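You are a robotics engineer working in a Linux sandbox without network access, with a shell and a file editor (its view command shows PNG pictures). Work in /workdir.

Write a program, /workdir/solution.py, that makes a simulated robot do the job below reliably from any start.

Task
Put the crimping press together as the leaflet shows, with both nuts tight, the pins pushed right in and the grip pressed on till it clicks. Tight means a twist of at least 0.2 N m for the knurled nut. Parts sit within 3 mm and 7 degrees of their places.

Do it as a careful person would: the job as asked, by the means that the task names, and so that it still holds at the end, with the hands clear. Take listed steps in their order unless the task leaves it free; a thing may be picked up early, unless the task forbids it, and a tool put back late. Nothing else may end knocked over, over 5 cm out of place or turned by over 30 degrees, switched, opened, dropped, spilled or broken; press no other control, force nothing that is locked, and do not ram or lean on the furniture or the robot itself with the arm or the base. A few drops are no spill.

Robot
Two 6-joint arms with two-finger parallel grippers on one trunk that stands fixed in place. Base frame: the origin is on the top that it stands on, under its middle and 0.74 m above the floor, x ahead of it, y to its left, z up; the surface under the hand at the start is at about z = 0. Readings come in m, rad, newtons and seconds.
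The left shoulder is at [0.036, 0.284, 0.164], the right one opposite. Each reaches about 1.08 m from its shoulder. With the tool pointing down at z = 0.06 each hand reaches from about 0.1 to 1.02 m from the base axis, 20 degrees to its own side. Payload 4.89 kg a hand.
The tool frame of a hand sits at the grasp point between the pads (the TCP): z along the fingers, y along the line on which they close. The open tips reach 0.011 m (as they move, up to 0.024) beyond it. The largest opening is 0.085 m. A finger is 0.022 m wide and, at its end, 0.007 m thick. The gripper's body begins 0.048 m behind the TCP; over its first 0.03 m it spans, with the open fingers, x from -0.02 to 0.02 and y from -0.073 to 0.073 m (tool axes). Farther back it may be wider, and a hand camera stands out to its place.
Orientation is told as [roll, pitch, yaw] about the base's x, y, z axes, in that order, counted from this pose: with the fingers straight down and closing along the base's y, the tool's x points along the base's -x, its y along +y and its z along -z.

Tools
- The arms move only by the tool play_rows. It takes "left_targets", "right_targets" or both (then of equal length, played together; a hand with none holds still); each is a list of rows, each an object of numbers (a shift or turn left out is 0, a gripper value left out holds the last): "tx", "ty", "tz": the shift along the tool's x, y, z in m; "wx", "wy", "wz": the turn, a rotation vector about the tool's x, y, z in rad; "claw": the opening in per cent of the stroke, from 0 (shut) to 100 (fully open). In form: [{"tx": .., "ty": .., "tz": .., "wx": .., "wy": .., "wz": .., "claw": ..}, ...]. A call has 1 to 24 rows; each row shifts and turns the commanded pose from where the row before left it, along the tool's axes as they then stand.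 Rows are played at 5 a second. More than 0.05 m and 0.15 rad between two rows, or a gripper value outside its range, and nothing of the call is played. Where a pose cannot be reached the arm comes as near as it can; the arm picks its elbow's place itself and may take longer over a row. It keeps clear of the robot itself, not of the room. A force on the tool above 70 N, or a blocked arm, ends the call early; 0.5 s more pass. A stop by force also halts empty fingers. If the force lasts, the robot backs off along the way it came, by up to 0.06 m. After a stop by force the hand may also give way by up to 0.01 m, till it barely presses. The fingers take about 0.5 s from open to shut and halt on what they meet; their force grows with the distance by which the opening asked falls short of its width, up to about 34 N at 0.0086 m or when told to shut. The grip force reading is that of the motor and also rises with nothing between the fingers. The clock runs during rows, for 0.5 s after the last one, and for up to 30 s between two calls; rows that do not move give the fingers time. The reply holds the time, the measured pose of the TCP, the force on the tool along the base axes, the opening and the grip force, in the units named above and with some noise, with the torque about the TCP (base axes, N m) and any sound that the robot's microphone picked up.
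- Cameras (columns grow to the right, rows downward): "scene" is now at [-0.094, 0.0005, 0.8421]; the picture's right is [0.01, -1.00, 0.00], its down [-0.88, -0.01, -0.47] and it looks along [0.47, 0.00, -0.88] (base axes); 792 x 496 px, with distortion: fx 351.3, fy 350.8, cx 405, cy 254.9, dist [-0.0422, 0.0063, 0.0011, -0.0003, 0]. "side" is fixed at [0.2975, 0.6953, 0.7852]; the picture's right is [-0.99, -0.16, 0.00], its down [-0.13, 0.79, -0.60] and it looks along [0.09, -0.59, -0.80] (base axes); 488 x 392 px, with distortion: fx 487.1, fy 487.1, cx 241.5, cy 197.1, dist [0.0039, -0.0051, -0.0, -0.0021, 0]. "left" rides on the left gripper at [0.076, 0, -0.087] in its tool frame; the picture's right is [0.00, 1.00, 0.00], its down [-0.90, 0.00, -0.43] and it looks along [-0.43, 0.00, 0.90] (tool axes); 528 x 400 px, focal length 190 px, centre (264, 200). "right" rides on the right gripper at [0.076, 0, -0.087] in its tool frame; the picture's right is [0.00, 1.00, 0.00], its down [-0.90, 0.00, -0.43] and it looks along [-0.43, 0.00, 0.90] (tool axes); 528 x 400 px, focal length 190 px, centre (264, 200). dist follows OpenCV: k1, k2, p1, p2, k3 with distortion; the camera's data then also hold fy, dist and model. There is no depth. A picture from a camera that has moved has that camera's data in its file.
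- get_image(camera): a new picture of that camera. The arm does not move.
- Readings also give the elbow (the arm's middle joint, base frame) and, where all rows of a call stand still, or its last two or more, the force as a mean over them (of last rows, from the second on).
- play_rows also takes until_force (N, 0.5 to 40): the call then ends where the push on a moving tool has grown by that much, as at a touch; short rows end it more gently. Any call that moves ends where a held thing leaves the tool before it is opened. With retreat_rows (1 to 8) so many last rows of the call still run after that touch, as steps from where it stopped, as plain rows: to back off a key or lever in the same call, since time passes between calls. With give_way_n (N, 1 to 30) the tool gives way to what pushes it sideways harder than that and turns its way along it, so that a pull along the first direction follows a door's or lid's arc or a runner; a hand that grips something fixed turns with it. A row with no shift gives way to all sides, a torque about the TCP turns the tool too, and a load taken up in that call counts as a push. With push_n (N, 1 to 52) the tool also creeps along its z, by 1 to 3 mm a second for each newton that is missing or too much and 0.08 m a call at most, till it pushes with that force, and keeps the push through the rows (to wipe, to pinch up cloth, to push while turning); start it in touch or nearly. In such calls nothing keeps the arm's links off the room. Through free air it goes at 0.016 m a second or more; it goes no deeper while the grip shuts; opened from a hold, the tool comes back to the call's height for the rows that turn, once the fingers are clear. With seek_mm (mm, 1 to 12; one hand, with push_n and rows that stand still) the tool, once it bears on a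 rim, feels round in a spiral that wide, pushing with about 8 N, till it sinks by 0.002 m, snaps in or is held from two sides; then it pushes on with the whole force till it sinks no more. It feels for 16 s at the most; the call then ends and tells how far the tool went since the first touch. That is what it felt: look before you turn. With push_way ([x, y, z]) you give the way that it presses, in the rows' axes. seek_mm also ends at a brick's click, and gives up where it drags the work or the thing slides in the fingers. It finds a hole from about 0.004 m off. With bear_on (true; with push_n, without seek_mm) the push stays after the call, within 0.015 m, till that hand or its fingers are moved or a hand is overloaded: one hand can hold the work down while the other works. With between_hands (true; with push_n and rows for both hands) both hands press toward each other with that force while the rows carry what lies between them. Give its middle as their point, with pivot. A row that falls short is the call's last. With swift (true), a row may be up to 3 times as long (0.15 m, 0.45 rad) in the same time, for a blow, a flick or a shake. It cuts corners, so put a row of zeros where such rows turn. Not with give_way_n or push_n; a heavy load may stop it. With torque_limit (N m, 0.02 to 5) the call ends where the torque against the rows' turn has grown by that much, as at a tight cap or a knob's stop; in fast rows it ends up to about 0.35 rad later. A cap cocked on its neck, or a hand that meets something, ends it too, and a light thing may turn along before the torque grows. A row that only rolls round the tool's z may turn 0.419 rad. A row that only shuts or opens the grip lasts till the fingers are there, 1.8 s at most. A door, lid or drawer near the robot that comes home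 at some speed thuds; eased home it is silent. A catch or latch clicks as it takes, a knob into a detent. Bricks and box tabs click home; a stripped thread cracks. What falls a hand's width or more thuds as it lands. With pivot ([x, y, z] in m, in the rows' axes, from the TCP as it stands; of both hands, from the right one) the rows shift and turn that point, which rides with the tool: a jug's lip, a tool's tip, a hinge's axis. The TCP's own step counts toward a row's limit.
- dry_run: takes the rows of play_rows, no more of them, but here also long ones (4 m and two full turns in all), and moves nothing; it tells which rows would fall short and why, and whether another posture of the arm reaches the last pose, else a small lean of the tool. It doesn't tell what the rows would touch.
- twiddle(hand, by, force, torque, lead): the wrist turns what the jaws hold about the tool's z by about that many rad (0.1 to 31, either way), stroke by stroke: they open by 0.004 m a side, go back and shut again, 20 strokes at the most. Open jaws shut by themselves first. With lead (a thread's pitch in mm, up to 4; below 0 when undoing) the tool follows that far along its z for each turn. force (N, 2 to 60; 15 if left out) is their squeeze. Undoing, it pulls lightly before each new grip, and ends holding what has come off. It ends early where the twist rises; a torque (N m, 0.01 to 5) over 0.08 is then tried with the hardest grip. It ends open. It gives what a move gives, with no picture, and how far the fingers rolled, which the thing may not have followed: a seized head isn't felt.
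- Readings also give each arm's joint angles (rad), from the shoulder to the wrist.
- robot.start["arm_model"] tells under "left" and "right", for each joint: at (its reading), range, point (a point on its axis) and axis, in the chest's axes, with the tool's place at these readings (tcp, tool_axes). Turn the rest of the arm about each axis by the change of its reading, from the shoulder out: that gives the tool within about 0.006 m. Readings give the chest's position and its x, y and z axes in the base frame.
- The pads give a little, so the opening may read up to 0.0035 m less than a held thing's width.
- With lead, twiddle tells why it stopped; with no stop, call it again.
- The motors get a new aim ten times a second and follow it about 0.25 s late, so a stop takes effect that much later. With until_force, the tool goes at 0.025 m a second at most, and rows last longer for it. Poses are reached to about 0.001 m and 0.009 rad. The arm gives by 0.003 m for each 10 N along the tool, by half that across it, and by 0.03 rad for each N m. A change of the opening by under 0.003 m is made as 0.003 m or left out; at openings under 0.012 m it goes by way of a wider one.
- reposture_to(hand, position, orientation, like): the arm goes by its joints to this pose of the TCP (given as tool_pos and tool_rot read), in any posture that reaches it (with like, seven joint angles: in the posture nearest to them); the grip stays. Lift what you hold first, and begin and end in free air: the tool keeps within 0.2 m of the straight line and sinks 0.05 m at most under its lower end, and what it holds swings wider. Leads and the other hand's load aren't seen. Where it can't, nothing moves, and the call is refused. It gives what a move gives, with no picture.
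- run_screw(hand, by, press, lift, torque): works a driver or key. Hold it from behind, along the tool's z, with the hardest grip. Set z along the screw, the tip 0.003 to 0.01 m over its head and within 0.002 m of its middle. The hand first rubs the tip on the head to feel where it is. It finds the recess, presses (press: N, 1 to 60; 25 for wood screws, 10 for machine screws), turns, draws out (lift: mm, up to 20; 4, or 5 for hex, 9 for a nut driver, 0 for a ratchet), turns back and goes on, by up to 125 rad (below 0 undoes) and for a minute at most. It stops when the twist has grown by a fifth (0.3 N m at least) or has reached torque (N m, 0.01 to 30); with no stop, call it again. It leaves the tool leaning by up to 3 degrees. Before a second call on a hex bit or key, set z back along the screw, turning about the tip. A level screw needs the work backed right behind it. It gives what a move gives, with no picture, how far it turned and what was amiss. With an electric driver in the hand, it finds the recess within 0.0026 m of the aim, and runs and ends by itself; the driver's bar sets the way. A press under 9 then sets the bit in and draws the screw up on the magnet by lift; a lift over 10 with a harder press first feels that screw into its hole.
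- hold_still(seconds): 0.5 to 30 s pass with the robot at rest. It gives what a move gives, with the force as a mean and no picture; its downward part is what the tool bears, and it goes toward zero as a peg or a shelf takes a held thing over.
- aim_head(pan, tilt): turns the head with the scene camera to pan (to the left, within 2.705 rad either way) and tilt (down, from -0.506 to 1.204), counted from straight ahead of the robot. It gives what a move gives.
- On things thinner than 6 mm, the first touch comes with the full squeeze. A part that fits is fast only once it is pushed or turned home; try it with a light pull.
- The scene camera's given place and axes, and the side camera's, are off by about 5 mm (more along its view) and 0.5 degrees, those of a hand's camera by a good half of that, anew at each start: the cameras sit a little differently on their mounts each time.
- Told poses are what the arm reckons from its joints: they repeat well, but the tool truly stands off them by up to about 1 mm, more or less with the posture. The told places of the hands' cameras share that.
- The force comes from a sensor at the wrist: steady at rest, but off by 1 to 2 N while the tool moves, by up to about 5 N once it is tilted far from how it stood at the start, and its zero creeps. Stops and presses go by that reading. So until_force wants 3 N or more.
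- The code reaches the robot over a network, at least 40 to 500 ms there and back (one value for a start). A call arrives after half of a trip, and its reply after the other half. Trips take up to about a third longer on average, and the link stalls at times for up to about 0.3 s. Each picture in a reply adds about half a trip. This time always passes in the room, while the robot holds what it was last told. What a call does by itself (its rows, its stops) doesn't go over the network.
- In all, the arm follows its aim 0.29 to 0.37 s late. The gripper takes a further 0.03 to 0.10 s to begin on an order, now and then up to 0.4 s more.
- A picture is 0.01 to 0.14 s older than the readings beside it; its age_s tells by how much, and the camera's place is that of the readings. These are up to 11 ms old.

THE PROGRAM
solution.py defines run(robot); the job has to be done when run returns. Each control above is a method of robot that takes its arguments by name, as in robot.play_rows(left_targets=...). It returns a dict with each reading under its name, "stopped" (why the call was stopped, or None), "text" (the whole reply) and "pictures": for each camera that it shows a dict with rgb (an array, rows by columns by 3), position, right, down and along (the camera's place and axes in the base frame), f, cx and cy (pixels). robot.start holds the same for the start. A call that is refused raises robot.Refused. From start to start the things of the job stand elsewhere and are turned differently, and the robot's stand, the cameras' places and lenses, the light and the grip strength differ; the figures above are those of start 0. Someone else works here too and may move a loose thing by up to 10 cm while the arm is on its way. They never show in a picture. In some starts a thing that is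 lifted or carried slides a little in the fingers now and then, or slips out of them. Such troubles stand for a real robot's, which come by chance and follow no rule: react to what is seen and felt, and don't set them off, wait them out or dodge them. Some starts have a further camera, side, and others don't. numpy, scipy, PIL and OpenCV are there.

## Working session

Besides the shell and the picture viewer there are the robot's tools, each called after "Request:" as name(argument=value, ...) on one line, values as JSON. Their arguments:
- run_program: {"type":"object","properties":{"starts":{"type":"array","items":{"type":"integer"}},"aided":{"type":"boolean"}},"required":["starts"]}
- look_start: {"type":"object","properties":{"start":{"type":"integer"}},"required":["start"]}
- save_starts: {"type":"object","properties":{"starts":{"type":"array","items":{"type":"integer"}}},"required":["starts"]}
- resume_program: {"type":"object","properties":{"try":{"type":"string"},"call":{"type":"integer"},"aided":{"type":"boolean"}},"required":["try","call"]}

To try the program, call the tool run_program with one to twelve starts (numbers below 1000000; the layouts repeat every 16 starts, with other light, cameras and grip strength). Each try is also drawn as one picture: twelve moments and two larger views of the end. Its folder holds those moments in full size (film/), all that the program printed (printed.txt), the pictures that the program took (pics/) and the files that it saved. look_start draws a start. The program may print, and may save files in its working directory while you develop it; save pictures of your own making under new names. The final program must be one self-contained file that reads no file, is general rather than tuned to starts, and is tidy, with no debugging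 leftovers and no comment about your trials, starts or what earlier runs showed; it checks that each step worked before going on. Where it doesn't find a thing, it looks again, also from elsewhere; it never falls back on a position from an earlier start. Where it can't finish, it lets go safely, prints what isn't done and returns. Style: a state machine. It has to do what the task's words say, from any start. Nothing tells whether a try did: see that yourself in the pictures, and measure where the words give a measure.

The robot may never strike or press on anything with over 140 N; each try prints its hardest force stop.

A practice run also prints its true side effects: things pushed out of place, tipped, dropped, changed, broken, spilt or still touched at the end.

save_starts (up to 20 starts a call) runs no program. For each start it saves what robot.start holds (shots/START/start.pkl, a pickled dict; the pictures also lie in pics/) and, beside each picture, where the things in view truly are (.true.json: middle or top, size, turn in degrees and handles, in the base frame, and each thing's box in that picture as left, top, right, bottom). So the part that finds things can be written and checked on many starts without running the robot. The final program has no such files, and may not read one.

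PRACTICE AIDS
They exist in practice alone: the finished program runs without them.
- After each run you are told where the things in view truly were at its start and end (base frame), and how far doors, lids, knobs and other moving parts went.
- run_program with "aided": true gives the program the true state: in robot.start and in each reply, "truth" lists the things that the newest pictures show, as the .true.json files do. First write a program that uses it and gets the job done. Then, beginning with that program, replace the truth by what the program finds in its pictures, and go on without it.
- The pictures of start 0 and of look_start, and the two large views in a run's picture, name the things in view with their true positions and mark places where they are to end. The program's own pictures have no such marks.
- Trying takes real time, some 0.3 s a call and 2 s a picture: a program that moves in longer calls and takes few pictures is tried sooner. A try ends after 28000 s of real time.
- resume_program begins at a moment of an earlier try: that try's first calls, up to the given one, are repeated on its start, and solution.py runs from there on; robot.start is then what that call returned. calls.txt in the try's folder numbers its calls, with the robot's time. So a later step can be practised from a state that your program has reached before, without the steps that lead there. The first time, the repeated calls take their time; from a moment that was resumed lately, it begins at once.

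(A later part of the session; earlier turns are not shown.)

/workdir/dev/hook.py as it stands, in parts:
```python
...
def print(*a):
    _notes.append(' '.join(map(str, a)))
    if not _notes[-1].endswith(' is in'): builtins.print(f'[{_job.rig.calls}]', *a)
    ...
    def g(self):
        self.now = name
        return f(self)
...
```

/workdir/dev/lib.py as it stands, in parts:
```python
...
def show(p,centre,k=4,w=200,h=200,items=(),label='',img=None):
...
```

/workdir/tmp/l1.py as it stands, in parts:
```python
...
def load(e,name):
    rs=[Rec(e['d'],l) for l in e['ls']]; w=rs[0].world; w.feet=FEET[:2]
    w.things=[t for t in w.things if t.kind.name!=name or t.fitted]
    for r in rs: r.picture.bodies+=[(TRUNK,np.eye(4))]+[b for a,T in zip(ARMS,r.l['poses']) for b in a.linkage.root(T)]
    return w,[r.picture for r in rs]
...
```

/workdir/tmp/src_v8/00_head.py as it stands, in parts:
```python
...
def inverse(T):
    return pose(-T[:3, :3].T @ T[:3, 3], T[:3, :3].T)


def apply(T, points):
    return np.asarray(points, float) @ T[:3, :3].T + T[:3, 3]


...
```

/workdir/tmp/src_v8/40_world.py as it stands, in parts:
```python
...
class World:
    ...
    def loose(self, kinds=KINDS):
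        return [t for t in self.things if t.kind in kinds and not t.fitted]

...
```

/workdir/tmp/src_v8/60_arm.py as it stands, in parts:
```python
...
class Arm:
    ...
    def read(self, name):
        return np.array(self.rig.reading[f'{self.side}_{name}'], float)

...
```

```bash
cd /workdir && cat src/65_plan.py tmp/l1.py dev/e13.py
```

```text
# ---------------------------------------------------------------- choosing grasps and views

Hold = namedtuple('Hold', 'cost tool width')
Grasp = namedtuple('Grasp', 'cost arm hold pick opening delivery')
Delivery = namedtuple('Delivery', 'cost place short')
Delivery.__doc__ = "The part's pose in its place, and how far short of it the hand has to let go."
BACK_OFF, LET_GO = 58.0, 7.0


def lean_cost(T, less=0.0):
    """Upright is best; a lean that lowers the camera is worst."""
    lean = np.maximum(lean_of(T) - less, 0)
    return 2 * lean + 3 * lean ** 2 + 2 * np.clip(-T[..., 2, 0], 0, lean)


@functools.lru_cache(None)
def holds_of(kind):
    """Tool poses in the part's frame; those of a round part count for any turn about its axis."""
    holds = []
    for site in kind.sites:
        first = -Z if abs(site.closing[2]) < 0.1 else unit(cross(site.closing, Y))
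        for closing in [site.closing] + [-site.closing] * (not kind.round):
            level = pose(site.centre, np.column_stack([cross(closing, first), closing, first]))
            depths = [(depth, 0.6 * k) for k, depth in enumerate(site.depths)] + [(2.0, 4.0)]
            offsets = [(0, 0)] + [(s * offset, cost) for offset, cost in ((5.5, 1.4), (8, 5)) for s in SIDES]
            for pitch, (depth, shallow), (offset, aside) in itertools.product(np.arange(-170, 181, 10), depths, offsets):
                tool = level @ turn(pitch * DEG * Y) @ shift(offset, 0, depth - tip_reach(site.width))
                holds.append(Hold(site.cost + shallow + aside, tool, site.width))
    return holds


@functools.lru_cache(None)
def hold_is_sound(kind, k):
    """Whether only the pads touch the part."""
    hold = holds_of(kind)[k]
    return kind.shape.gap(inverse(hold.tool), hand_balls(round(hold.width + 2)), 1.0) > 0.2


def tightness(gap):
    return max(4.0 - gap, 0) ** 2 / 3


class Planner:
    """Chooses the arm, the hold and the poses that take a part to a place."""

    def __init__(self, rig):
        self.rig, self.world = rig, rig.world

    def arm_cost(self, arm, T):
        """How awkward a tool pose is for an arm; None where it cannot take it."""
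        room, own = arm.arm_gaps(T, arm.neighbours(parked=True))
        if min(room, own) < arm.MARGIN + 3 or any(distance(T, B) < 60 and twist(T, B) < 0.25 for B in arm.barred):
            return None
        return max(45 - own, 0) / 12 + max(abs(arm.linkage.solve(T)[5]) - 2.0, 0) * 3

    def delivery(self, arm, step, hold):
        """The best way to bring a part so held to its place; or None."""
        world, best = self.world, None
        way = world.frame[:3, :3] @ step.way
        places = step.places(world.frame, hold.tool)
        tools = places @ hold.tool
        costs = lean_cost(tools) + 1.2 * (1 + tools[:, :3, 0] @ world.frame[:3, 0])
        for k in np.argsort(costs):
            if best and costs[k] >= best.cost:
                break
            ends = [pose(-back * way) @ tools[k] for back in (step.drop, step.run + 10)]
            awkward = [self.arm_cost(arm, T) for T in ends] if lean_of(tools[k]) <= step.lean + 0.01 else [None]
            if None in awkward:
                continue
            gap, short = 9.0, None
            for back in np.r_[np.arange(step.run + 10, step.drop, -8), np.arange(step.drop, 0, -2), 0]:
                here = world.gap(placed(pose(-back * way) @ tools[k], hand_balls(round(hold.width + LET_GO))), least=5.0)
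                if here < (0.8 if back <= 0 or back > step.drop else 2.0):
                    break
                gap, short = min(gap, here), back
            if short is not None and short <= step.drop:
                cost = costs[k] + max(awkward) + short / 20 + tightness(gap) / 3
                if not best or cost < best.cost:
                    best = Delivery(cost, places[k], short)
        return best

    def pick_cost(self, thing, hold, pick):
        """The cost and the opening for taking a thing at a tool pose; or None."""
        options = []
        for spare in (11, 6):
            balls, gap = hand_balls(round(hold.width + spare)), 4.0
            for back in (0, 7, 15, 25, BACK_OFF):
                near = placed(pick @ shift(z=-back), balls)
                gap = min(self.world.gap(near, [thing], gap), thing.shape.gap(thing.pose, near, gap) + 1.0)
                if gap < 1.2:
                    break
            else:
                options.append((tightness(gap) + (11 - spare) / 5, hold.width + spare))
                if gap > 3:
                    break
        return min(options, default=None)

    def candidates(self, thing, step, arms):
        """Ways to take a thing, (least cost, cost of the pick's pose, arm, number of the hold, tool pose), best first."""
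        kind, world = thing.kind, self.world
        holds = holds_of(kind)
        tools = np.array([hold.tool for hold in holds])
        picks = variants(kind, thing.pose)[:, None] @ tools
        finals = variants(kind, world.frame @ step.place)[:, None] @ tools
        tips = np.array([box((-11, 11), np.array([-10, 10]) + hold.width / 2 * np.array([-1, 1]), [tip_reach(hold.width)])
                         for hold in holds])
        tips = tips @ picks[..., :3, :3].swapaxes(2, 3) + picks[..., None, :3, 3]
        possible = ((lean_of(picks) < 62 * DEG) & (lean_of(finals).min(0) < step.lean + step.slant + 0.01)
                    & ((tips[..., 2] - world.ground(tips)).min(2) > 1.2))
        costs = []
        for arm in arms:
            away = (thing.centre - arm.linkage.foot) * (1, 1, 0)
            cost = (np.array([hold.cost for hold in holds]) + 1.3 * lean_cost(picks) + np.linalg.norm(away) / 200
                    + 0.6 * (1 + picks[..., :3, 0] @ unit(away + 300 * X)))
            if len(arms) == 1:
                cost = cost + 1.5 * np.linalg.norm(picks[..., :3, :3] - arm.aim[:3, :3], axis=(2, 3))
            costs.append(np.where(possible, cost, np.inf))
        floor = np.array(costs) + lean_cost(finals, step.slant).min(0)
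        for a, v, k in zip(*np.unravel_index(np.argsort(floor, None)[:np.isfinite(floor).sum()], floor.shape)):
            if hold_is_sound(kind, k):
                yield floor[a, v, k], costs[a][v, k], arms[a], k, picks[v, k]

    def grasp(self, thing, step, arms=None, ceiling=40.0):
        """The cheapest grasp of a thing that serves a step; or None."""
        best, deliveries, blocked, patience = None, {}, set(), 60
        for floor, cost, arm, k, pick in self.candidates(thing, step, arms or self.rig.arms):
            if floor > (best.cost - 0.2 if best else ceiling) or not patience:
                break
            hold, bearing = holds_of(thing.kind)[k], (arm, *np.r_[pick[:3, :3].ravel() * 20, pick[:3, 3] / 15].round())
            if bearing in blocked or deliveries.get((arm, k), True) is None:
                continue
            awkward = [self.arm_cost(arm, T) for T in (pick, pick @ shift(z=-BACK_OFF), shift(z=35) @ pick)]
            if None in awkward:
                blocked.add(bearing)
                continue
            patience -= best is not None
            taking = self.pick_cost(thing, hold, pick)
            if not taking or best and floor + max(awkward) + taking[0] > best.cost:
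                continue
            if (arm, k) not in deliveries:
                deliveries[arm, k] = self.delivery(arm, step, hold)
            if deliveries[arm, k]:
                cost += max(awkward) + taking[0] + deliveries[arm, k].cost
                if cost < (best.cost if best else ceiling):
                    best = Grasp(cost, arm, hold, pick, taking[1], deliveries[arm, k])
        return best

    def rests(self, thing, step, far=False):
        """Ways to set a part down on either half of the board, those that turn it most as the step needs it first."""
        kind, world = thing.kind, self.world

        def merit(spot):
            centre = (world.frame @ spot)[:3, 3]
            room = world.gap(np.array([[*centre + 20 * Z, 0.0]]), [thing, BOARD, TABLE], 200.0) - kind.shape.radius
            return min(room, 60) - abs(spot[0, 3] - 10) / 10 - np.linalg.norm(centre - thing.centre) / 25

        spots = [max((shift(x, s * y, BOARD_TOP) for x in range(-70, 101, 20) for y in range(10, 331, 20)), key=merit) for s in SIDES]
        spots.sort(key=lambda spot: distance(world.frame @ spot, thing.pose), reverse=far)
        rests = [Rest(kind, spot, down) for down, _ in kind.downs for spot in spots]
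        steady = [shelf for shelf in SHELVES if shelf.kind is kind] + [rest for rest in rests if rest.is_steady]
        return sorted(steady, key=lambda rest: round(step.tilt_of(rest.place) / (30 * DEG)))

    def helps(self, rest, thing, step):
        """Whether a rest turns a part more as the step needs it, or is a shelf that it is not on yet."""
        return (step.tilt_of(rest.place) < step.tilt_of(thing.pose) - 40 * DEG
                or rest in SHELVES and distance(thing.pose, self.world.frame @ rest.place) > 15)

    def options(self, things, step, far=False):
        """Things and steps with a ceiling for their cost: straight to the place if that is easy, else by way of a rest.

        With far, a rest that does not turn the part is sought on the board's other half, where the other arm can take over.
        """
        yield from ((thing, step, 16.0) for thing in things)
        for thing in things:
            better = [rest for rest in self.rests(thing, step) if self.helps(rest, thing, step)]
            others = [rest for rest in self.rests(thing, step, far) if not self.helps(rest, thing, step)]
            yield from ((thing, way, 40.0) for way in better + [step] + others)

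    def views(self, arm, marks, earlier, near, ranges, bodies):
        """Tool poses from which the camera sees some points well and from another side than the earlier eyes, best first."""
        options, centre = [], marks.mean(0)
        for yaw, slant in itertools.product(np.arange(0, 360, 20) * DEG, np.array([8, 25, 42, 55, 68]) * DEG):
            sight = np.sin(slant) * np.array([np.cos(yaw), np.sin(yaw), 0]) - np.cos(slant) * Z
            shown = in_sight(marks, centre - max(ranges) * sight, bodies).mean()
            alike = sum(max(55 * DEG - angle(sight, centre - eye), 0) for eye in earlier)
            for reach in ranges if shown > 0.2 else ():
                T = pose(centre - reach * sight) @ hanging(yaw, 20 * DEG - slant) @ pose(-CAMERA[:3, 3])
                options.append((twist(T, near) + 9 * alike + reach / 60 + 2 * abs(slant - 36 * DEG) - 8 * shown, T))
        for _, T in sorted(options, key=lambda option: option[0]):
            awkward = self.arm_cost(arm, T)
            if awkward is not None and awkward < 2.4:
                yield T
"""l1.py make name pats... | l1.py test name [ids]: episodes in which a part is sought away from its start place"""
exec(open('/workdir/dev/lib.py').read())
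ARMS=Rig(FakeRobot(8)).arms
def true_of(r,name):
    tr=r.l['truth']; tr=tr['things'] if isinstance(tr,dict) else tr or []
    return [t for t in tr if t['name']==name]
def make(name,pats):
    eps=[]
    for pat in pats:
        rs=recs(pat)
        for (d,state),grp in itertools.groupby(rs,lambda r:(r.d,r.state)):
            grp=list(grp)
            if state!='search' or grp[0].l['target'] is None or KINDS[grp[0].l['target']].name!=name: continue
            grp=grp[:3]; ts=[t for r in grp for t in true_of(r,name)]
            if not ts: continue
            c=1000*np.array(ts[-1]['centre'])
            if sum(r.picture.shows(c[None]+5*Z,[]).all() and np.linalg.norm(r.picture.eye-c)<380 for r in grp)<2: continue
            if any(e['d']==d and np.linalg.norm(e['c']-c)<3 for e in eps): continue
            eps.append(dict(d=d,ls=[r.l for r in grp],c=c,t=ts[-1])); print(len(eps)-1,os.path.basename(d),grp[0].call,apply(inverse(grp[0].l['frame']),c).round(),ts[-1]['tilt'],flush=True)
    pickle.dump(eps,open(f'/workdir/tmp/eps_{name.split()[-1]}.pkl','wb'))
def load(e,name):
    rs=[Rec(e['d'],l) for l in e['ls']]; w=rs[0].world; w.feet=FEET[:2]
    w.things=[t for t in w.things if t.kind.name!=name or t.fitted]
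    for r in rs: r.picture.bodies+=[(TRUNK,np.eye(4))]+[b for a,T in zip(ARMS,r.l['poses']) for b in a.linkage.root(T)]
    return w,[r.picture for r in rs]
if __name__=='__main__':
  name=sys.argv[2]
  if sys.argv[1]=='make': make(name,sys.argv[3:])
  else:
    eps=pickle.load(open(f'/workdir/tmp/eps_{name.split()[-1]}.pkl','rb')); kind=[k for k in KINDS if k.name==name][0]; ims=[]; ok=0
    ids=list(map(int,sys.argv[3:])) or range(len(eps))
    for i in ids:
        e=eps[i]; w,pics=load(e,name); f=Finder(w,pics); t=time.time(); log=[]
        def assign(kinds,places,orig=f.assign): log.extend(strongest(p) for p in places); orig(kinds,places)
        f.assign=assign; f.search([kind]); got=w.loose([kind])
        err=min([np.linalg.norm(g.centre-e['c']) for g in got],default=999); ok+=err<4.5
        print(i,os.path.basename(e['d']),apply(inverse(w.frame),e['c']).round(),e['t']['tilt'],'OK ' if err<4.5 else 'BAD',f'{err:.1f} {time.time()-t:.0f}s',[(round(np.linalg.norm(g.centre-e['c'])),round(g.evidence),round(float(g.share),2)) for g in log],flush=True)
        p=min(pics,key=lambda p:np.linalg.norm(p.eye-e['c'])+500*(not p.shows(e['c'][None]+5*Z,[]).all()))
        ims.append(show(p,e['c'],1.4,200,170,[(g.shape,g.pose) for g in got],str(i)))
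    print(ok,'of',len(ids)); ims+=[0*ims[0]]*(-len(ims)%8)
    cv2.imwrite('/workdir/tmp/a.png',np.vstack([np.hstack(ims[i:i+8]) for i in range(0,len(ims),8)]))
# stress test: let parts go at random moments of the carry
DROP = {k: 0.0 for k in KINDS}; DROP.update({LEVER: 1.0})
_align, _dropped, _rng = Job.align, set(), None
def _truth(job, name):
    tr = getattr(job.rig, 'truth', None)
    return [(np.round(1000 * np.array(t['centre'])).astype(int).tolist(), t.get('tilt')) for t in (tr['things'] if isinstance(tr, dict) else tr or []) if t['name'] == name]
def align(self):
    global _rng
    if _rng is None: _rng = np.random.default_rng(int(self.rig.robot.start['pictures']['scene']['rgb'].sum()) + SEED)
    arm, key = self.arm, len(self.todo)
    if key not in _dropped:
        _dropped.add(key)
        if _rng.random() < DROP[self.step.kind]:
            poses = arm.route(arm.aim, shift(z=4) @ Fitting(arm, self.step, self.world.frame, self.delivery).start, arm.opening, True)
            if poses:
                k = int(_rng.integers(3, len(poses) + 2)); head, tail = poses[:max(k - 2, 0)], (poses + poses[-1:] * 2)[max(k - 2, 0):k + 1]
                if head: arm.follow(head)
                arm.play(tail, arm.held_width + 8)
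                print('DROP', self.step.kind.name, k, len(poses), arm.pose[:3, 3].round())
                self.rig.call('get_image', camera='scene'); note('TRUE', _truth(self, self.step.kind.name))
                self.rig.call('hold_still', seconds=2); self.rig.call('get_image', camera='scene'); print('TRUE', _truth(self, self.step.kind.name))
                arm.set_opening(0)
    return _align(self)
Job.align = align
SEED = 3
```

```bash
cd /workdir && cat src/70_watch.py && cat dev/lib.py | head -80
```

```text
# ---------------------------------------------------------------- watching the work

# Places of the left camera in the press frame, with the tool's yaw and pitch in degrees; the right ones mirror them.
SURVEY = [(170, 300, 290, 0, 0), (20, 330, 290, 0, 10), (-100, 250, 290, 0, 25), (-20, 90, 290, 0, 20),
          (90, 110, 290, 0, 0), (-10, 70, 270, -90, 0), (-90, 0, 220, 0, -10)]
WIDER_SURVEY = [(-110, 140, 240, -40, 30), (-60, 300, 230, 0, 35), (40, 470, 250, 30, 15), (200, 450, 240, 0, 10),
                (230, 290, 230, -20, 15), (110, 200, 230, 0, 0), (130, 110, 260, -90, 10), (-50, 170, 250, -90, 0)]
LOCAL = (1.2, 1.2, 0.01, 1e-4, 1e-4, 0.003)
GRIPPED, SLID = (0.3, 0.1, 0.05, 0.003, 0.003, 0.003), (3, 0.2, 3, 0.02, 0.1, 0.02)


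class Watch:
    """Takes pictures and keeps the world in step with them."""

    def __init__(self, rig, planner):
        self.rig, self.world, self.planner = rig, rig.world, planner

    def look(self, arm):
        picture = arm.look()
        picture.wood = [(BOARD, self.world.frame)]
        return picture

    def look_from(self, arm, poses):
        """A list with the picture from the first of the tool poses to which there is a way; else an empty one."""
        for T in itertools.islice((T for T in poses if arm.hand_gap(T, arm.opening) > 14), 6):
            way = arm.route(arm.aim, T, arm.opening)
            if way:
                with contextlib.suppress(OutOfReach):
                    arm.follow(way, rest=2)
                    return [self.look(arm)]
        return []

    def look_at(self, arm, marks, eyes, ranges=(160, 200, 260), skip=(), near=None):
        """As look_from, for a view of some points from another side than that of the eyes."""
        bodies = self.world.bodies([TABLE, BOARD, *skip]) + arm.other.screen
        return self.look_from(arm, self.planner.views(arm, marks, eyes, arm.aim if near is None else near, ranges, bodies))

    def look_round(self, arm, marks, count, **more):
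        """Pictures of some points from several sides; by the other arm where this one finds no view."""
        pictures = []
        for looker in (arm, arm.other):
            for _ in range(0 if pictures else count):
                looker.other.park()
                pictures += self.look_at(looker, marks, [p.eye for p in pictures], **more)
        arm.other.park()
        return pictures

    def survey(self, round_):
        """Pictures of the whole work area; each round looks from other places."""
        pictures = []
        aside = turn(2.4 * round_ * Z)[:3, 0] * 45 * (round_ > 1)
        for arm, side in zip(self.rig.arms, SIDES):
            arm.other.park()
            for x, y, z, yaw, pitch in WIDER_SURVEY if round_ % 2 else SURVEY:
                eye = self.world.frame @ pose(aside + (x, side * y, z)) @ hanging(side * yaw * DEG, pitch * DEG)
                pictures += self.look_from(arm, [shift(z=up) @ eye @ pose(-CAMERA[:3, 3]) for up in (0, 50, 100)])
        return pictures

    def refit(self, thing, pictures):
        """The best guess of a loose thing's pose: near the one that it had, or that one end for end."""
        views = pictures, self.world.bodies([TABLE, BOARD, thing])
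        finder = Finder(self.world, pictures)
        guesses = [finder.identify(thing.kind, [(thing.pose, spread)], views, span, 1)
                   for spread in ([FLAT, FREE] if len(pictures) > 1 else [FLAT]) for span in (0, 8)]
        if any(distance(thing.pose, self.world.frame @ home) < 25 for home in thing.kind.homes):
            guesses.append(finder.at_home(thing.kind, [thing]))
        best = max(guesses, key=lambda g: g.evidence * (1 - min(np.linalg.norm(g.centre - thing.centre) / 25, 0.2)))
        reversals = thing.kind.reversals if len(pictures) > 1 else []
        return strongest([best] + [finder.identify(thing.kind, [(best.pose @ R, FREE)], views, 4, 1) for R in reversals])

    def update(self, pictures):
        """Forget the loose things that are no longer where they were, and find those that are lacking."""
        finder = Finder(self.world, pictures)
        for thing in self.world.loose():
            views = [p for p in finder.views_of(thing.centre + 4 * Z, [thing])[0] if np.linalg.norm(p.eye - thing.centre) < 330]
            if views:
                guess = self.refit(thing, views)
                if guess.share < thing.kind.sure / 2 or np.linalg.norm(guess.centre - thing.centre) > 4:
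                    note('gone', thing.kind.name, thing.centre, round(guess.share, 2), guess.centre)
                    self.world.things.remove(thing)
        finder.search(KINDS)

    def local_frame(self, picture, focus, others=()):
        """The press frame, set right across the line of sight to a place: free of the errors of the arm."""
        world = self.world
        frame = Estimate(world.frame, LOCAL, pose(focus) @ swing(Z, focus - picture.eye))
        members = [(BASE, world.frame, BASE)] + [(t.shape, t.pose, t) for t in world.things if t.fitted]
        sightings = [Sighting(picture, shape, frame, world.bodies([TABLE, BOARD, key]) + list(others), offset=inverse(world.frame) @ T)
                     for shape, T, key in members]
        adjust(sightings, [frame], (3, 2, 2))
        note('frame', round(agreement(sightings)[1], 2), apply(frame.pose @ inverse(world.frame), focus) - focus, turn_of(frame.pose @ inverse(world.frame)) * 1000)
        return frame.pose

    def hold_fits(self, arm, pictures, tools):
        """The held part's pose in the tool frame as it was gripped and as it may have slid, each with its evidence.

        The tools are the holding hand's pose as each picture has it.
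        """
        kind, pinch = arm.held.kind, shift(z=tip_reach(arm.opening) - 6)
        bodies = self.world.bodies([TABLE, BOARD])

        def sightings(T, spread=None):
            estimate = Estimate(T, spread, pinch)
            return [Sighting(p, kind.shape, estimate, bodies + (arm.screen if k else []), tool)
                    for k, (p, tool) in enumerate(zip(pictures, tools))]

        def fit(T, spread):
            seen = sightings(T, spread)
            adjust(seen, [seen[0].estimate], (3, 2, 2))
            return Guess(*agreement(seen, kind.colour), kind, seen[0].estimate.pose, False)

        shifts, starts = lattice(1.2, 12, 0, 12), []
        for tilt in np.arange(-30, 31, 3) * DEG:
            T = pinch @ turn(tilt * Y) @ inverse(pinch) @ arm.held_at
            support = sum(s.support(shifts, kind.colour, 2) for s in sightings(T))
            starts.append((support.max(), pose(shifts[support.argmax()]) @ T))
        best = sorted(starts, key=lambda start: start[0])[-2:]
        return fit(arm.held_at, GRIPPED), strongest(fit(T, SLID) for T in [arm.held_at] + [T for _, T in best])

    def measure_hold(self, arm, doubt):
        """Look at the held part and the press, with the other arm too where the part seems to have slid.

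        Gives the press frame and the part's pose in the tool frame.
        """
        picture, part = self.look(arm), (arm.held.shape, arm.pose @ arm.held_at)
        centre = apply(part[1], arm.held.shape.middle)
        frame = self.local_frame(picture, centre, [part])
        firm, slid = self.hold_fits(arm, [picture], [picture.tool])
        corners = arm.held.shape.corners
        drift = np.linalg.norm(picture.pixels(apply(picture.tool @ slid.pose, corners)) - picture.pixels(apply(part[1], corners)), axis=1)
        note('in hand', round(firm.evidence), round(slid.evidence), round(firm.share, 2), round(slid.share, 2), 'drift', round(drift.mean(), 1), off(arm.held_at, slid.pose))
        if not doubt and (drift.mean() < 1.2 or slid.evidence < 1.5 * firm.evidence + 8):
            return frame, firm.pose
        for witness in self.look_at(arm.other, Thing(arm.held.kind, part[1]).marks, [picture.eye], (190, 230, 280)):
            tool = self.local_frame(witness, centre, [part] + arm.screen) @ inverse(frame) @ picture.tool
            firm, slid = self.hold_fits(arm, [picture, witness], [picture.tool, tool])
            note('witness', round(firm.evidence), round(slid.evidence), round(firm.share, 2), round(slid.share, 2), off(arm.held_at, slid.pose))
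        arm.other.park()
        if max(firm.share, slid.share) < arm.held.kind.sure:
            raise Trouble(f'the {arm.held.kind.name} does not show in the hand')
        return frame, slid.pose if slid.evidence > firm.evidence + (0.1 if doubt else 0.3) * abs(firm.evidence) else firm.pose

    def check(self, thing, step, pictures):
        """How far short of its place a part is seen, and how well it shows there."""
        frames = [self.local_frame(picture, thing.centre) for picture in pictures]
        bodies, place = self.world.bodies([TABLE, BOARD, thing]), inverse(self.world.frame) @ thing.pose

        def sightings(back):
            T = pose(-back * step.way) @ place
            estimate = Estimate(T, (0.7, 0.7, 0.7, 0.01, 0.01, 0.01), shift(*T[:3, 3]))
            return [Sighting(p, thing.shape, estimate, bodies, frame) for p, frame in zip(pictures, frames)]

        def fit(back):
            seen = sightings(back)
            adjust(seen, [seen[0].estimate], (3, 2, 2))
            return *agreement(seen, thing.kind.colour), (place - seen[0].estimate.pose)[:3, 3] @ step.way

        backs = np.arange(-3, step.run + 1, 1.0)
        support = sum(s.support(-np.outer(backs, step.way), thing.kind.colour) for s in sightings(0))
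        there, elsewhere = fit(0), fit(backs[support.argmax()])
        note('check', np.round(there, 2), np.round(elsewhere, 2))
        _, share, short = elsewhere if elsewhere[0] > 1.25 * there[0] + 5 else there
        return short, share
import glob,pickle,sys,os,time,json
for _f in sorted(glob.glob('/workdir/src/*.py')): exec(compile(open(_f).read(),_f,'exec'))
sys.path.insert(0,'/workdir/tmp')
from vw import tile
def start(s): return pickle.load(open(f'/workdir/shots/{s}/start.pkl','rb'))
def survey(s):
    d=pickle.load(open(glob.glob(f'/workdir/runs/00[56]_start{s}/survey.pkl')[0],'rb'))
    mounts={k:Estimate(CAMERA,(3,3,3,.006,.006,.006)) for k in('left','right')}
    pics=[Picture(v['shot'],v['tool'],mounts[v['side']],v['opening']) for v in d['views']]
    for p,v in zip(pics,d['views']): p.name=v['side']+v['name']; p.shot=v['shot']; p.read=v['tool']
    return d['frame'],pics,mounts
def truth(s):
    seen={}
    for f in glob.glob(f'/workdir/shots/{s}/pics/*.true.json'):
        for t in json.load(open(f))['things']: seen[(t['name'],tuple(t['centre']))]=t
    return [(n,np.array(c)*1000,t) for (n,c),t in sorted(seen.items())]
def show(p,centre,k=4,w=200,h=200,items=(),label='',img=None):
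    c=p.pixels(np.array([centre],float))[0]
    M=np.array([[-k,0,k*c[0]+w/2],[0,-k,k*c[1]+h/2]])
    im=cv2.warpAffine(np.ascontiguousarray(p.rgb[:,:,::-1] if img is None else img),M,(w,h),flags=cv2.INTER_CUBIC); im=(255*(im/255.)**0.8).astype(np.uint8)
    for shape,T in items:
        u=Sighting(p,shape,Estimate(T),None).edges()[1]
        for a in u@M[:,:2].T+M[:,2]:
            if abs(a).max()<5000: cv2.circle(im,tuple(np.round(a*4).astype(int)),3,(255,0,255),-1,cv2.LINE_AA,2)
    cv2.putText(im,label,(3,12),0,0.42,(0,0,255),1)
    return im
np.set_printoptions(precision=2,suppress=True,linewidth=200)
def calibrated(s):
    F,pics,m=survey(s); f=f'/workdir/tmp/cal{s}.pkl'
    if not os.path.exists(f): G=calibrate(F,pics); pickle.dump((G,{k:v.pose for k,v in m.items()}),open(f,'wb'))
    G,mm=pickle.load(open(f,'rb'))
    for k in m: m[k].pose=mm[k]
    return G,pics
def bestviews(pics,c,n,bodies=()):
    ok=[p for p in pics if p.shows(np.array([c],float),bodies)[0]]
    return sorted(ok,key=lambda p:np.linalg.norm(p.pose[:3,3]-c))[:n]
def closeup(name,side,s=2,d='runs/003_start2'):
    shot=pickle.load(open(f'/workdir/{d}/v_{name}.pkl','rb'))
    G,mm=pickle.load(open(f'/workdir/tmp/cal{s}.pkl','rb'))
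    axes=Rotation.from_matrix(np.stack([shot['right'],shot['down'],shot['along']],1)).as_matrix()
    tool=pose(1000*shot['position'],axes)@inverse(CAMERA)@shift(-0.28,0.48,0)
    p=Picture(shot,tool,Estimate(mm[side]),85); p.wood=[(BOARD,G)]; p.name=name; return p
def found(s):
    K={k.name:k for k in KINDS}
    return [Thing(K[n],T) for n,T in pickle.load(open(f'/workdir/tmp/found{s}.pkl','rb'))[0]]
class FakeRobot:
    Refused=RuntimeError
    def __init__(s,i): s.start=start(i)
FEET=[np.array(v,float) for v in([60,420,0],[60,-420,0],[-15,0,0])]
def note(*a): print('   ',*a)
def off(A,B):
    D=inverse(A)@B
    return f'<{D[:3,3]} {(turn_of(D)*1000).round().astype(int)}>'
class Rec:
    """One recorded look: picture, world, held part."""
    def __init__(s,d,l):
        s.d,s.l,s.call,s.state,s.side,s.done=d,l,l['calls'],l['state'],l['side'],l['done']; s.i=['left','right'].index(s.side)
        s.held=l['held'][s.i]; s.name=f"{os.path.basename(d)[:3]}s{d.split('start')[1]}c{s.call}"
    def world(s):
        w=World(s.l['frame'],FEET)
        for k,T,flat,fitted in s.l['things']: w.things.append(Thing(KINDS[k],T,flat)); w.things[-1].fitted=fitted
        return w
    def picture(s):
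        f=s.l['file']
        shot=dict(rgb=cv2.imread(f+'.png')[:,:,::-1].copy(),**{k:s.l[k] for k in('f','cx','cy')}) if 'f' in s.l else None
        if shot is None:
            j=json.load(open(f+'.json')); shot=dict(rgb=cv2.imread(f+'.png')[:,:,::-1].copy(),f=j['f'],cx=j['cx'],cy=j['cy'])
        p=Picture(shot,s.l['tool'],Estimate(s.l['mounts'][s.i],(3,3,3,.006,.006,.006)),s.l['opening']); p.wood=[(BOARD,s.l['frame'])]; p.name=s.name
        return p
    def rig(s):
        import types
        rig=Rig(FakeRobot(8)); rig.world=s.world; rig.reading=dict(rig.reading)
        for a,T,o,h,m in zip(rig.arms,s.l['poses'],s.l['openings'],s.l['held'],s.l['mounts']):
            e=Rotation.from_matrix((T@inverse(hanging()))[:3,:3]).as_euler('xyz')
            rig.reading.update({a.side+'_tool_pos':T[:3,3]/1000,a.side+'_tool_rot':e,a.side+'_opening':o/1000}); a.aim=T; a.mount.pose=m
            if h: a.take(Thing(KINDS[h[0]],np.eye(4)),h[1])
        return rig
```

```bash
cd /workdir && export OMP_NUM_THREADS=1 && time python3 tmp/l1.py test "cam lever"
```

```text
0 025_start128 [  77. -247.   15.] 91 BAD 999.0 19s [(21, 90, 0.09), (113, 21, 0.03), (63, -3, -0.01), (20, -7, -0.01), (1, 203, 0.26), (1, 205, 0.26), (35, 6, 0.01), (1, 205, 0.26), (77, -9, -0.01), (57, 0, -0.0)]
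1 025_start129 [  86. -221.   20.] 96 OK  0.5 13s [(1, 329, 0.31), (48, 12, 0.01), (1, 303, 0.28), (1, 304, 0.28), (64, 7, 0.01), (45, 31, 0.05), (71, -3, -0.0), (70, -27, -0.02), (221, -18, -0.03), (230, -37, -0.07)]
2 025_start132 [  73. -151.   25.] 82 BAD 999.0 22s [(5, 171, 0.16), (32, -55, -0.06), (2, 216, 0.19), (1, 272, 0.25), (36, -27, -0.03), (33, 2, 0.0), (20, -12, -0.01), (79, -31, -0.02), (3, 207, 0.19), (32, 2, 0.0), (148, 14, 0.04), (166, -10, -0.02)]
3 025_start132 [-12. 229.  16.] 91 OK  1.7 13s [(2, 236, 0.25), (21, -19, -0.02), (2, 197, 0.21), (2, 217, 0.23), (30, -38, -0.04), (2, 161, 0.17), (13, -12, -0.01), (9, -3, -0.0)]
4 025_start132 [-30. 218.  16.] 91 OK  0.9 14s [(1, 235, 0.25), (14, 52, 0.06), (1, 204, 0.21), (2, 197, 0.21), (9, -4, -0.0), (16, -4, -0.0), (32, 27, 0.03), (37, -37, -0.05), (75, -14, -0.02), (112, 3, 0.0)]
5 025_start132 [ -70. -270.   15.] 91 OK  1.1 13s [(1, 253, 0.28), (17, 58, 0.06), (147, 6, 0.01), (146, -17, -0.02), (89, -3, -0.01), (40, -14, -0.02), (42, -14, -0.01), (58, -22, -0.02), (137, -75, -0.07), (151, -6, -0.01)]
6 025_start137 [  74. -231.   15.] 91 BAD 999.0 16s [(1, 250, 0.3), (190, 76, 0.14), (1, 226, 0.27), (1, 226, 0.27), (62, -11, -0.02), (24, 39, 0.04), (46, 17, 0.04), (1, 226, 0.27), (60, -2, -0.01), (38, -3, -0.01)]
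7 025_start137 [ -8. 231.  15.] 91 OK  0.6 17s [(1, 301, 0.31), (30, 3, 0.0), (1, 272, 0.28), (1, 272, 0.28), (11, -26, -0.03), (18, -33, -0.03), (73, -41, -0.06), (23, -32, -0.04), (35, -20, -0.03), (26, -25, -0.03), (36, -7, -0.01), (30, 3, 0.0)]
8 025_start137 [ -71. -330.   15.] 91 OK  0.9 7s [(1, 236, 0.24), (62, -25, -0.03), (17, -20, -0.03), (9, 9, 0.01), (1, 208, 0.21), (36, 20, 0.02)]
9 025_start137 [-12. 230.  15.] 91 OK  1.0 16s [(1, 295, 0.31), (31, -3, -0.0), (1, 266, 0.28), (1, 265, 0.28), (8, -22, -0.02), (22, -19, -0.02), (34, -18, -0.02), (25, -9, -0.01), (43, -16, -0.02), (4, -27, -0.03), (31, -12, -0.02), (51, -17, -0.03)]
10 025_start138 [ 166. -242.   15.] 91 OK  1.0 9s [(1, 208, 0.31), (48, -73, -0.07), (45, -18, -0.03), (45, -13, -0.02), (99, 54, 0.04), (98, 64, 0.05), (28, -2, -0.0), (26, 3, 0.01)]
11 029_start130 [  78. -241.   15.] 91 OK  0.8 6s [(1, 318, 0.35), (129, -7, -0.01), (1, 289, 0.32), (1, 289, 0.32)]
12 029_start130 [143. 254.  59.] 95 OK  1.0 16s [(64, 8, 0.01), (160, 46, 0.06), (1, 288, 0.27), (1, 288, 0.27), (40, 3, 0.0), (67, -2, -0.0), (15, -1, -0.0), (13, 18, 0.02), (65, 1, 0.0), (72, 8, 0.01), (1, 288, 0.27), (38, -15, -0.02)]
13 029_start130 [-86. 342.  14.] 90 BAD 313.8 13s [(313, 12, 0.06), (314, 22, 0.08), (40, -31, -0.03), (45, -32, -0.04), (65, -17, -0.03), (22, -18, -0.02), (272, 2, 0.01), (282, 3, 0.02), (80, -18, -0.03), (21, -23, -0.03)]
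14 029_start132 [ 114. -231.   47.] 70 OK  1.6 0s []
15 029_start133 [  24. -103.   36.] 110 OK  1.0 18s [(182, 58, 0.14), (444, 46, 0.16), (1, 300, 0.34), (10, 42, 0.04), (156, -28, -0.05), (161, -37, -0.05), (35, 25, 0.03), (62, 25, 0.02), (43, -13, -0.01), (104, 24, 0.07), (123, 18, 0.04), (117, 15, 0.04)]
16 029_start137 [  50. -123.   29.] 85 OK  1.0 17s [(98, 78, 0.17), (9, 106, 0.17), (15, 45, 0.09), (1, 179, 0.34), (157, 25, 0.05), (173, -4, -0.01), (16, 45, 0.06), (6, 42, 0.05), (133, -5, -0.01), (151, -9, -0.03), (159, 51, 0.08), (134, -8, -0.02)]
17 029_start138 [ 120. -232.   45.] 79 OK  3.1 18s [(86, -41, -0.04), (94, 1, 0.0), (3, 145, 0.24), (3, 72, 0.11), (3, 197, 0.23), (1, 183, 0.21), (40, -36, -0.04), (50, -4, -0.01), (41, -2, -0.0), (38, -33, -0.04), (3, 197, 0.23), (1, 183, 0.21)]
14 of 18
real	4m8.274s
user	4m4.969s
sys	0m3.628s
```

```bash
cd /workdir && export OMP_NUM_THREADS=1 && cat > tmp/l5.py <<'EOF'
import sys; sys.argv=['x']
__name__='m'
exec(open('/workdir/tmp/l1.py').read())
eps=pickle.load(open('/workdir/tmp/eps_lever.pkl','rb')); ims=[]
for i in (0,2,6,13):
    e=eps[i]; w,pics=load(e,'cam lever')
    print(i,[(t.kind.name,apply(inverse(w.frame),t.centre).round().tolist()) for t in w.loose() if np.linalg.norm(t.centre-e['c'])<90])
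    for p in pics:
        ims.append(show(p,e['c'],2.2,330,260,[(g.shape,g.pose) for g in w.loose()],str(i)))
    ims+=[0*ims[0]]*(-len(ims)%3)
cv2.imwrite('/workdir/tmp/a.png',np.vstack([np.hstack(ims[i:i+3]) for i in range(0,len(ims),3)]))
EOF
python3 tmp/l5.py
```

```text
0 [('pivot pin', [30.0, -175.0, 25.0]), ('grip', [79.0, -269.0, 21.0])]
2 [('pivot pin', [30.0, -176.0, 25.0])]
6 [('grip', [57.0, -242.0, 21.0]), ('pivot pin', [26.0, -175.0, 28.0])]
13 []
```

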